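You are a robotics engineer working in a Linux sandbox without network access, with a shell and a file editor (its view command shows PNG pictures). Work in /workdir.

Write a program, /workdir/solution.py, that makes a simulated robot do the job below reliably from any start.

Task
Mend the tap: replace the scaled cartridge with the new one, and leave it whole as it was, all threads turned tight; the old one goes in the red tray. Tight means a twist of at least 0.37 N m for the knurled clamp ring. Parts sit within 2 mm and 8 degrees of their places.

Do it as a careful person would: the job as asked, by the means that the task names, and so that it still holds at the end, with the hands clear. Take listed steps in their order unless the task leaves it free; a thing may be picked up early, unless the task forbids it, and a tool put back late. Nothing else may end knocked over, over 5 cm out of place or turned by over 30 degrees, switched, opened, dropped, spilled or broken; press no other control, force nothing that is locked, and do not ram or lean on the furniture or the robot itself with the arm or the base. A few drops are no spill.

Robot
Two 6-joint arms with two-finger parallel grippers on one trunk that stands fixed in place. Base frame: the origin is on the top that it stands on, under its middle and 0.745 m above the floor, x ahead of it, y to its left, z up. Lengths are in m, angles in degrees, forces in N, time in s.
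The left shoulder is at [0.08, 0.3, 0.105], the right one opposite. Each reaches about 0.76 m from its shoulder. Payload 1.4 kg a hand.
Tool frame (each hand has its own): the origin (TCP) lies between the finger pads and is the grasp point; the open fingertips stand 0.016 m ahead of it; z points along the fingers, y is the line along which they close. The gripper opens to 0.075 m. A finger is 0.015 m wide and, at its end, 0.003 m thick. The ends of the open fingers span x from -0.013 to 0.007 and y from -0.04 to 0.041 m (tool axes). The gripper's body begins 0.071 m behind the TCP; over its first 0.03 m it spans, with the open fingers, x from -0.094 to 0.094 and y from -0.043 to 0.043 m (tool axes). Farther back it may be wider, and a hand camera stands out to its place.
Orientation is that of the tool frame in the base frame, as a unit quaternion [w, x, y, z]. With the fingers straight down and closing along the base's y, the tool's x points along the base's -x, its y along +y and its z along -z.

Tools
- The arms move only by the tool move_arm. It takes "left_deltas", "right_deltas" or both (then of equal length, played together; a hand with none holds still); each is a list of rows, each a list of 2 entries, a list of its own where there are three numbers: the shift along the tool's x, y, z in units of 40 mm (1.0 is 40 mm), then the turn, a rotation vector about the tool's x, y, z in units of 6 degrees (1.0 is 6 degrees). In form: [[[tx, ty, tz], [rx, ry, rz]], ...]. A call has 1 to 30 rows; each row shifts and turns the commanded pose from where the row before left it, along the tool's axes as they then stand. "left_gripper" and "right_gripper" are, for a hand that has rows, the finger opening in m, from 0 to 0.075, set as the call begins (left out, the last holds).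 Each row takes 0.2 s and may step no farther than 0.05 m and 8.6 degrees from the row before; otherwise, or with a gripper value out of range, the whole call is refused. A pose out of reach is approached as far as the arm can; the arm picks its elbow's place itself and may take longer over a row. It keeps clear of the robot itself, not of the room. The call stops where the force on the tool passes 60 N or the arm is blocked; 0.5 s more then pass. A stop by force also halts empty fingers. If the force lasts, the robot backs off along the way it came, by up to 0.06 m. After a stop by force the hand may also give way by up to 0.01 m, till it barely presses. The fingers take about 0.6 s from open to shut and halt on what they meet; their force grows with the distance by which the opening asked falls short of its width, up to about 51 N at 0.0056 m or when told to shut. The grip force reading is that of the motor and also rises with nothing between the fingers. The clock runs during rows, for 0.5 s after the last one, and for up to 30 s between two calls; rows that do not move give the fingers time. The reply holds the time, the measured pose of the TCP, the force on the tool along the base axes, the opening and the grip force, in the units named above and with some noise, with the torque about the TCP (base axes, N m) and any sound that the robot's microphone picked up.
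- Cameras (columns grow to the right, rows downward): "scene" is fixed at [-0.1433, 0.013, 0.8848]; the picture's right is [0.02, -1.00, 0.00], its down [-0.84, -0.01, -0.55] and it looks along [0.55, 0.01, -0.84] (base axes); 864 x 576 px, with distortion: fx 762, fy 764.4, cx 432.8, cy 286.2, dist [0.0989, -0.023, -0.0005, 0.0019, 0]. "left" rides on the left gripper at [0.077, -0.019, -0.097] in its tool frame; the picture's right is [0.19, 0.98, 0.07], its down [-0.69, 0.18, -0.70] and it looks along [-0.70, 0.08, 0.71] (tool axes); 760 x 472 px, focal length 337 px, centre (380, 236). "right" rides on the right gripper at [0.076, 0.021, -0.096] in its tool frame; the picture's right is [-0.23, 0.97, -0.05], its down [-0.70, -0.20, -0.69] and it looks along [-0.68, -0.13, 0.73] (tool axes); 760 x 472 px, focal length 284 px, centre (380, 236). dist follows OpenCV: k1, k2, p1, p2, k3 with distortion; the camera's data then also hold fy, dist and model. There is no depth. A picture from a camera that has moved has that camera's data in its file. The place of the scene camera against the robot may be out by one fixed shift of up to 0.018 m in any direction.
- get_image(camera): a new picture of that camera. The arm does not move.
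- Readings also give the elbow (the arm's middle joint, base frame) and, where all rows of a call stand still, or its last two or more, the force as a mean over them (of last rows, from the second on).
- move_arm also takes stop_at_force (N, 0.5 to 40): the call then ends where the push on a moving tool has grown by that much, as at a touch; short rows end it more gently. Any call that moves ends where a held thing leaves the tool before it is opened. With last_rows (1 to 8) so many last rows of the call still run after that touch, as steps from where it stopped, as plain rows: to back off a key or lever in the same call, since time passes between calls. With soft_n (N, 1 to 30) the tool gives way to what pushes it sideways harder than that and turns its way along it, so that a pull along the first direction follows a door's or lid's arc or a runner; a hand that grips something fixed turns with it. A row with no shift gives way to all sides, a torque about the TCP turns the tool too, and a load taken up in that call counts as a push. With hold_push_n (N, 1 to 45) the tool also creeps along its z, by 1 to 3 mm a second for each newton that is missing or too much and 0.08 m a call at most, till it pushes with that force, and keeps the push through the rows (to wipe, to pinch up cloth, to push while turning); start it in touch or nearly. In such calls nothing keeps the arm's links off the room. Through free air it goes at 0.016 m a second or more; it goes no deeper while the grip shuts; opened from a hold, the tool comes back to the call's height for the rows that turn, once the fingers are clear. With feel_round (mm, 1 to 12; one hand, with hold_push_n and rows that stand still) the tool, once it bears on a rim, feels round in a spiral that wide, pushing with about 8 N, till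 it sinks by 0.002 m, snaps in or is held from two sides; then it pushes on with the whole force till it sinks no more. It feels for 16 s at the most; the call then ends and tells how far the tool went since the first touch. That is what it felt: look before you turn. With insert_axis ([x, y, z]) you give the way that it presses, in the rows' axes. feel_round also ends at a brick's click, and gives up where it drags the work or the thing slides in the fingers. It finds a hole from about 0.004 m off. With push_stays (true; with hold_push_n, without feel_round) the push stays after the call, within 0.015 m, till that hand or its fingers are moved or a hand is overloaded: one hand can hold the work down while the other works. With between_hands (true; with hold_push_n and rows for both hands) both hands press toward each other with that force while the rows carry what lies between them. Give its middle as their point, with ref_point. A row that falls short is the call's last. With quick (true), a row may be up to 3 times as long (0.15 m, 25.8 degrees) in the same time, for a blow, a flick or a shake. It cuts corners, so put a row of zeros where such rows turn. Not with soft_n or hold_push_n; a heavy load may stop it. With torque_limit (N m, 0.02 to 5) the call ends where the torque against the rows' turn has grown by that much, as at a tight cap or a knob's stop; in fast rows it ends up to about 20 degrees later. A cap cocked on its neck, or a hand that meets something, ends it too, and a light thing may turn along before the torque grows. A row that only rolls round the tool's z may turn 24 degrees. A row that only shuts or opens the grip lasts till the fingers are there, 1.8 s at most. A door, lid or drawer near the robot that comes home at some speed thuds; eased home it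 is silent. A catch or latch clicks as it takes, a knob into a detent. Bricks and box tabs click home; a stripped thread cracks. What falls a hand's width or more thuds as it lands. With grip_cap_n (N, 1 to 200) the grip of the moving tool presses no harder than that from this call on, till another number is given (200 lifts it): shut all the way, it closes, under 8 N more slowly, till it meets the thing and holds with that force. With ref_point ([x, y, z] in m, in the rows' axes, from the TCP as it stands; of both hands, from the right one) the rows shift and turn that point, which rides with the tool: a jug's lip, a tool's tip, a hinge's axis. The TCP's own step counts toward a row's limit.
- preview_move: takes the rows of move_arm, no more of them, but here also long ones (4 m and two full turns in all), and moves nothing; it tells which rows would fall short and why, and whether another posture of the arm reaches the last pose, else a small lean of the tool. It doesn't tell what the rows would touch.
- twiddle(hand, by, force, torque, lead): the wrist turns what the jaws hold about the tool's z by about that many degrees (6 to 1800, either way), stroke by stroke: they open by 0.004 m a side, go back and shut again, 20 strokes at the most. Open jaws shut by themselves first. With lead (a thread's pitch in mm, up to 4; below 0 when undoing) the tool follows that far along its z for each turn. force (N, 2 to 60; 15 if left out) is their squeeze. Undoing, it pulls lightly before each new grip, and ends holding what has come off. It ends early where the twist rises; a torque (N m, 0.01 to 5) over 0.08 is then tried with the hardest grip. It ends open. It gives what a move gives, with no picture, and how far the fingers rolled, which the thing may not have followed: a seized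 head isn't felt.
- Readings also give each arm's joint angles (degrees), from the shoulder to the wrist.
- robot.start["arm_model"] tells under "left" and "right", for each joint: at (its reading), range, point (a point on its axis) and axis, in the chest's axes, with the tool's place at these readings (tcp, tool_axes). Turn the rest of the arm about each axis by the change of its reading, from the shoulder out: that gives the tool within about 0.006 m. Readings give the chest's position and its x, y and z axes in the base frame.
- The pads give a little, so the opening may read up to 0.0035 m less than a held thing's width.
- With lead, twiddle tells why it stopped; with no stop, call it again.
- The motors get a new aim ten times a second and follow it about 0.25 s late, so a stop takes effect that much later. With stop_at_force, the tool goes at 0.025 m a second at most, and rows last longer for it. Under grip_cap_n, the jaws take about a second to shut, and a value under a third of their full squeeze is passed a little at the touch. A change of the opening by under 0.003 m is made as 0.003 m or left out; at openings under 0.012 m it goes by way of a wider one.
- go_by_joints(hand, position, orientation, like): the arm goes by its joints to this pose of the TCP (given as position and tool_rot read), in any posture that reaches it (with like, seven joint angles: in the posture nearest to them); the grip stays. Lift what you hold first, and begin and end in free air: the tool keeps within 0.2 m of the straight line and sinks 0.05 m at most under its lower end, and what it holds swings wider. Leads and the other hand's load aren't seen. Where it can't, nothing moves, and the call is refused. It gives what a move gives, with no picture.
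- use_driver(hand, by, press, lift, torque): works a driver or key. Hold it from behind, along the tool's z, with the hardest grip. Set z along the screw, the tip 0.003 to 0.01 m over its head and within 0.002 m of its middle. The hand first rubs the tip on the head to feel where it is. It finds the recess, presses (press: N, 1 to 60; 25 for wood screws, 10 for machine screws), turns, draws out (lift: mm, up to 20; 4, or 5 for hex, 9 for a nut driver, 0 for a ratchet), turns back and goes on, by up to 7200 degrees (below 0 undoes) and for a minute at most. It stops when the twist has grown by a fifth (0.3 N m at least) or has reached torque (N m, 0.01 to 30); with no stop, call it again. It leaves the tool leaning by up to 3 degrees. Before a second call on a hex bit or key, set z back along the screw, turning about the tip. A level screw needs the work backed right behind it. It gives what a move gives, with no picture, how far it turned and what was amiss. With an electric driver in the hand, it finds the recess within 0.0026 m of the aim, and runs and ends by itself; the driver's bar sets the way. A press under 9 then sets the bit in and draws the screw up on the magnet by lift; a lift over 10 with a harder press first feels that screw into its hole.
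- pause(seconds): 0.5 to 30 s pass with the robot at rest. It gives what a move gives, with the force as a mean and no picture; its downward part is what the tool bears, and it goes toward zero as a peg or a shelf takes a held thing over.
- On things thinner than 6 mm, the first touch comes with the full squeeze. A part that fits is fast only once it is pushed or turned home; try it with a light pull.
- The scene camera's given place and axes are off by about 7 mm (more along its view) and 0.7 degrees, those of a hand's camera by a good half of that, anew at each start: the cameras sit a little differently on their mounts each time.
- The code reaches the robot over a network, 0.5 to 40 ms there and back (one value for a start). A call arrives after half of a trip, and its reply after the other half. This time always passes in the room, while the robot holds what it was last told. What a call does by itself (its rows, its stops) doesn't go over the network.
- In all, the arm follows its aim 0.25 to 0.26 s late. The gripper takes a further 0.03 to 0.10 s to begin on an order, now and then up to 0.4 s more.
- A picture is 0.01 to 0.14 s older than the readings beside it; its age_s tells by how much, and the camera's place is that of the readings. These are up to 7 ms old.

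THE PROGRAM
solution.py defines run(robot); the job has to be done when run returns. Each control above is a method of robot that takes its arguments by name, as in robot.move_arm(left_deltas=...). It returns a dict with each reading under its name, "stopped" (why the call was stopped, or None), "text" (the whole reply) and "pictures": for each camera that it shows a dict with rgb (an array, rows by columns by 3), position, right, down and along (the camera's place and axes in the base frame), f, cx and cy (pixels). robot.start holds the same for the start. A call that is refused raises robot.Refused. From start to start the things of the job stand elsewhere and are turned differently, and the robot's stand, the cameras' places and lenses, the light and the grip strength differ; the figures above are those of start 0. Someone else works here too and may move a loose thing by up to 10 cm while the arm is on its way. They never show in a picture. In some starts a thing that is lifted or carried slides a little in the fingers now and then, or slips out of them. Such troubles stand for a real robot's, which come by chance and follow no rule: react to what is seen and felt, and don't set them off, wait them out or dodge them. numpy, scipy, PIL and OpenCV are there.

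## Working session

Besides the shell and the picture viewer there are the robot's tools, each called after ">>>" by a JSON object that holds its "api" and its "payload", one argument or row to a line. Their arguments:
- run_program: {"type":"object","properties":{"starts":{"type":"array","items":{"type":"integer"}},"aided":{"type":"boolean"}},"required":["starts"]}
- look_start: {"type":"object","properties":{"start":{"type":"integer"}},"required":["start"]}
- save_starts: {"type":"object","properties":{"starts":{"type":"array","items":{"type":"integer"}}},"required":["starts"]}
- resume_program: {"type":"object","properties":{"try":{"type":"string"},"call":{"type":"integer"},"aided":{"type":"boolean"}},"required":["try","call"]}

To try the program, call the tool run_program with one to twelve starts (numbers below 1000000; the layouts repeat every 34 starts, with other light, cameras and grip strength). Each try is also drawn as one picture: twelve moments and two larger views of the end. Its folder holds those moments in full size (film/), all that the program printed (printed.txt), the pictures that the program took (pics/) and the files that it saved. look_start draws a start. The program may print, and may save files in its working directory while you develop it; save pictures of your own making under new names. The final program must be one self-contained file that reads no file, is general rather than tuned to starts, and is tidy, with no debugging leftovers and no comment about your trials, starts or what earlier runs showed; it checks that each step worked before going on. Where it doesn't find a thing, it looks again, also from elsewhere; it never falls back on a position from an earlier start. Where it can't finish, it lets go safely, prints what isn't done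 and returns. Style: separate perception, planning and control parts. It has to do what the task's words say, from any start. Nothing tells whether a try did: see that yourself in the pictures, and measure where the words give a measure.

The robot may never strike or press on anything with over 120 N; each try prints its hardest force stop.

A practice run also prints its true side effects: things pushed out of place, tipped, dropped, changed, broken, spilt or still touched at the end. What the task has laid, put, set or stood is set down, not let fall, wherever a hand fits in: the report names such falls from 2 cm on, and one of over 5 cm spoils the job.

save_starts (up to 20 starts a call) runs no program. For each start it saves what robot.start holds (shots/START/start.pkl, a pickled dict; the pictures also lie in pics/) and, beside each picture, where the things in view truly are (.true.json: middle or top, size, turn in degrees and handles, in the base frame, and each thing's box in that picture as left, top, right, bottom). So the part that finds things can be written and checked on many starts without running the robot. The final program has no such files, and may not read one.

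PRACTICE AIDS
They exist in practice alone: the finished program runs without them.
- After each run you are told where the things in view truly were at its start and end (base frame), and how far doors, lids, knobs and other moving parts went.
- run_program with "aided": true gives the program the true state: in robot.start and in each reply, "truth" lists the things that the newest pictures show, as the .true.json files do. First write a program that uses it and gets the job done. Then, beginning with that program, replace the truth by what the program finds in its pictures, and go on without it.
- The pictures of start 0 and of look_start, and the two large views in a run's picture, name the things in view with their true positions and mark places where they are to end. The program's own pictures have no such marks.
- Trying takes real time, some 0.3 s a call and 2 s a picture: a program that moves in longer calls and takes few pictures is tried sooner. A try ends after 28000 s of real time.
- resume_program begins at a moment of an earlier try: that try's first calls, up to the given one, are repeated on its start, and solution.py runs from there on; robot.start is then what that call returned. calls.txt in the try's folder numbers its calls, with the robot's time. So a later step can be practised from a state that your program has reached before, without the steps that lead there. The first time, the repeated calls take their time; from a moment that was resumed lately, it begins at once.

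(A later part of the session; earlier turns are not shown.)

View /workdir/view/a.png

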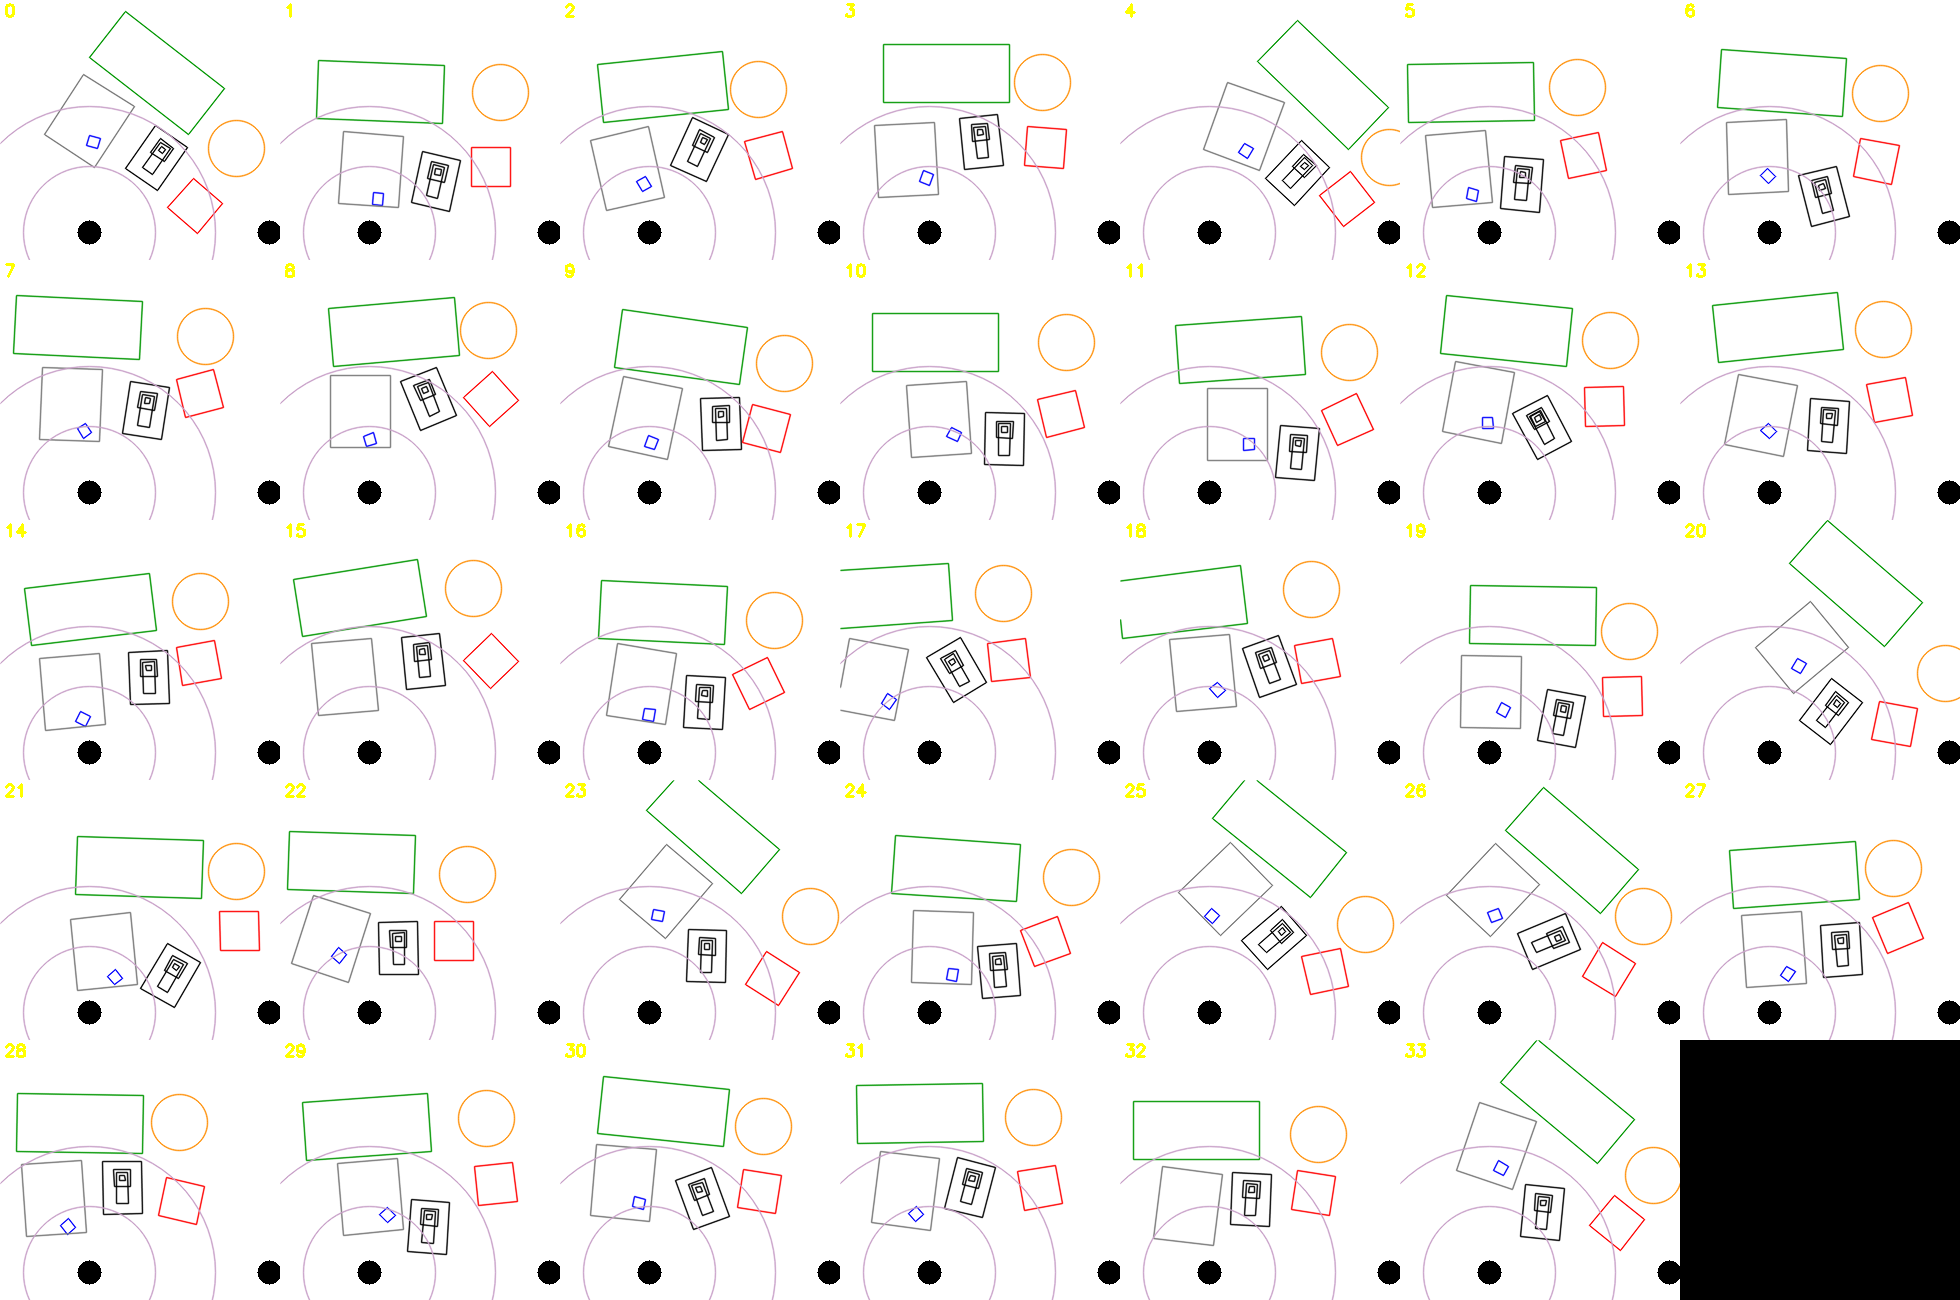

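View /workdir/view/b.png

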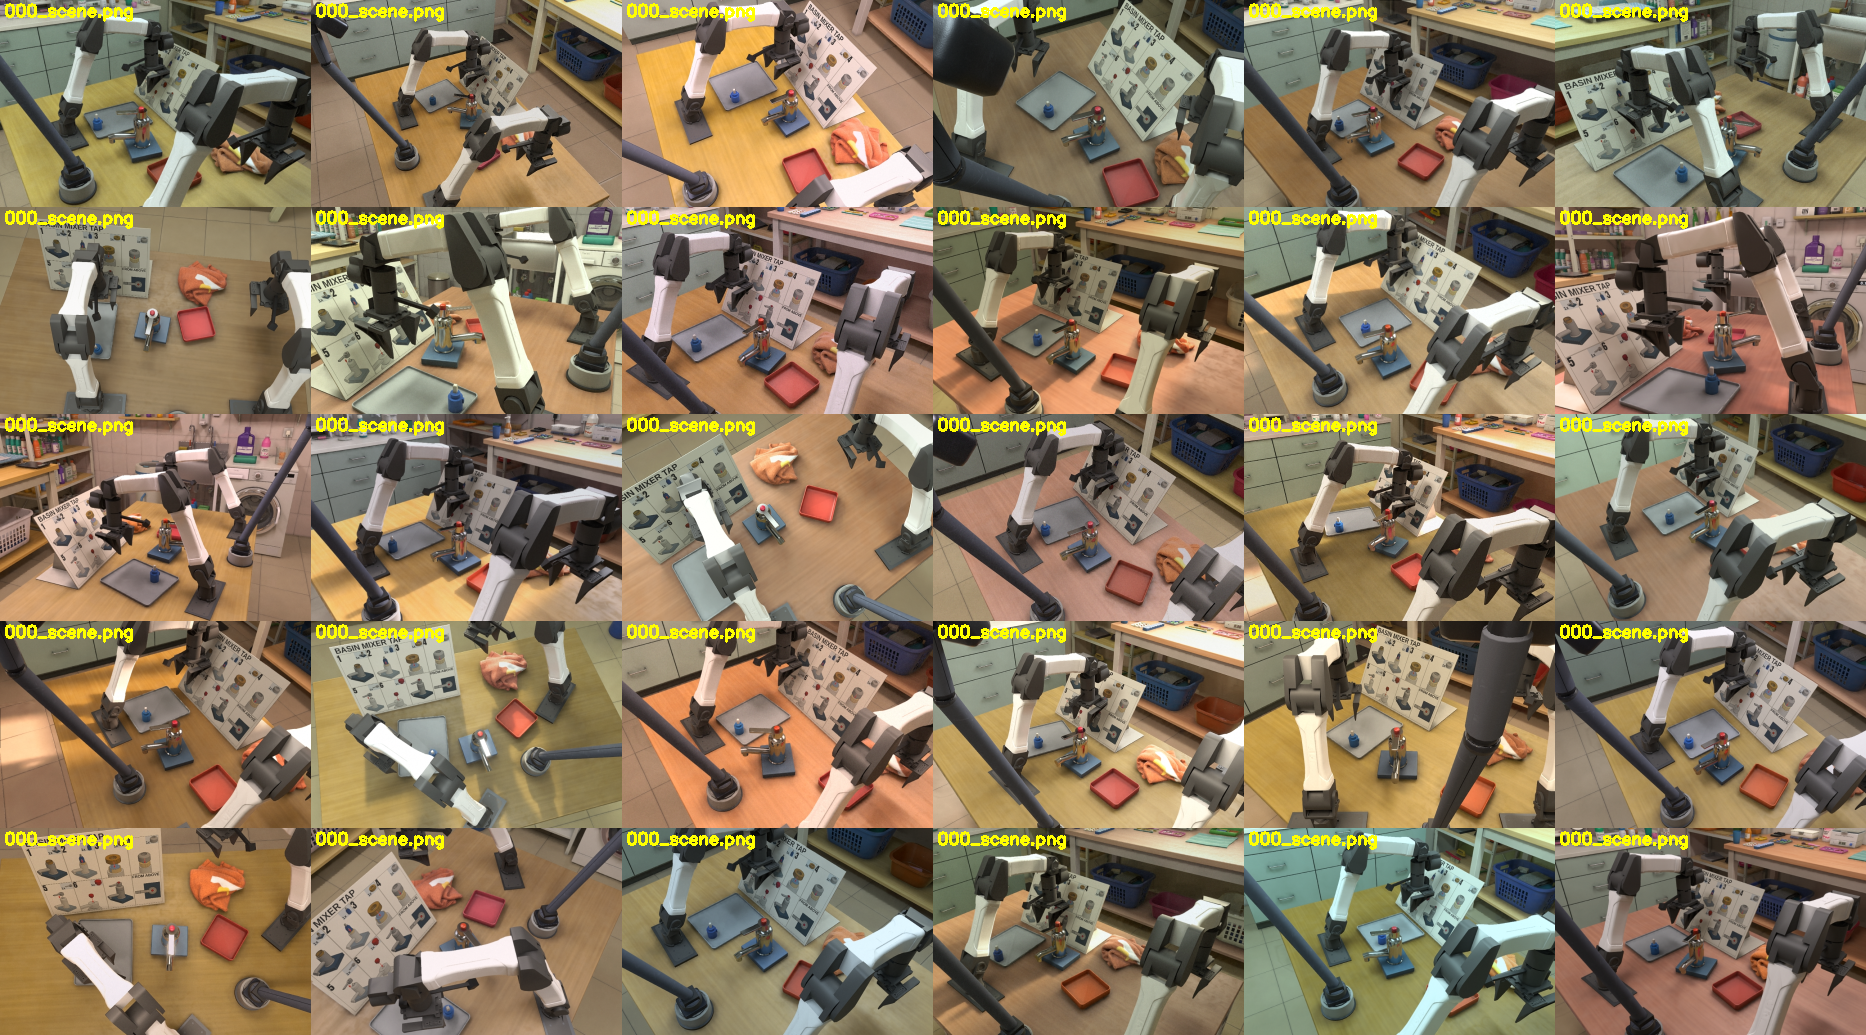

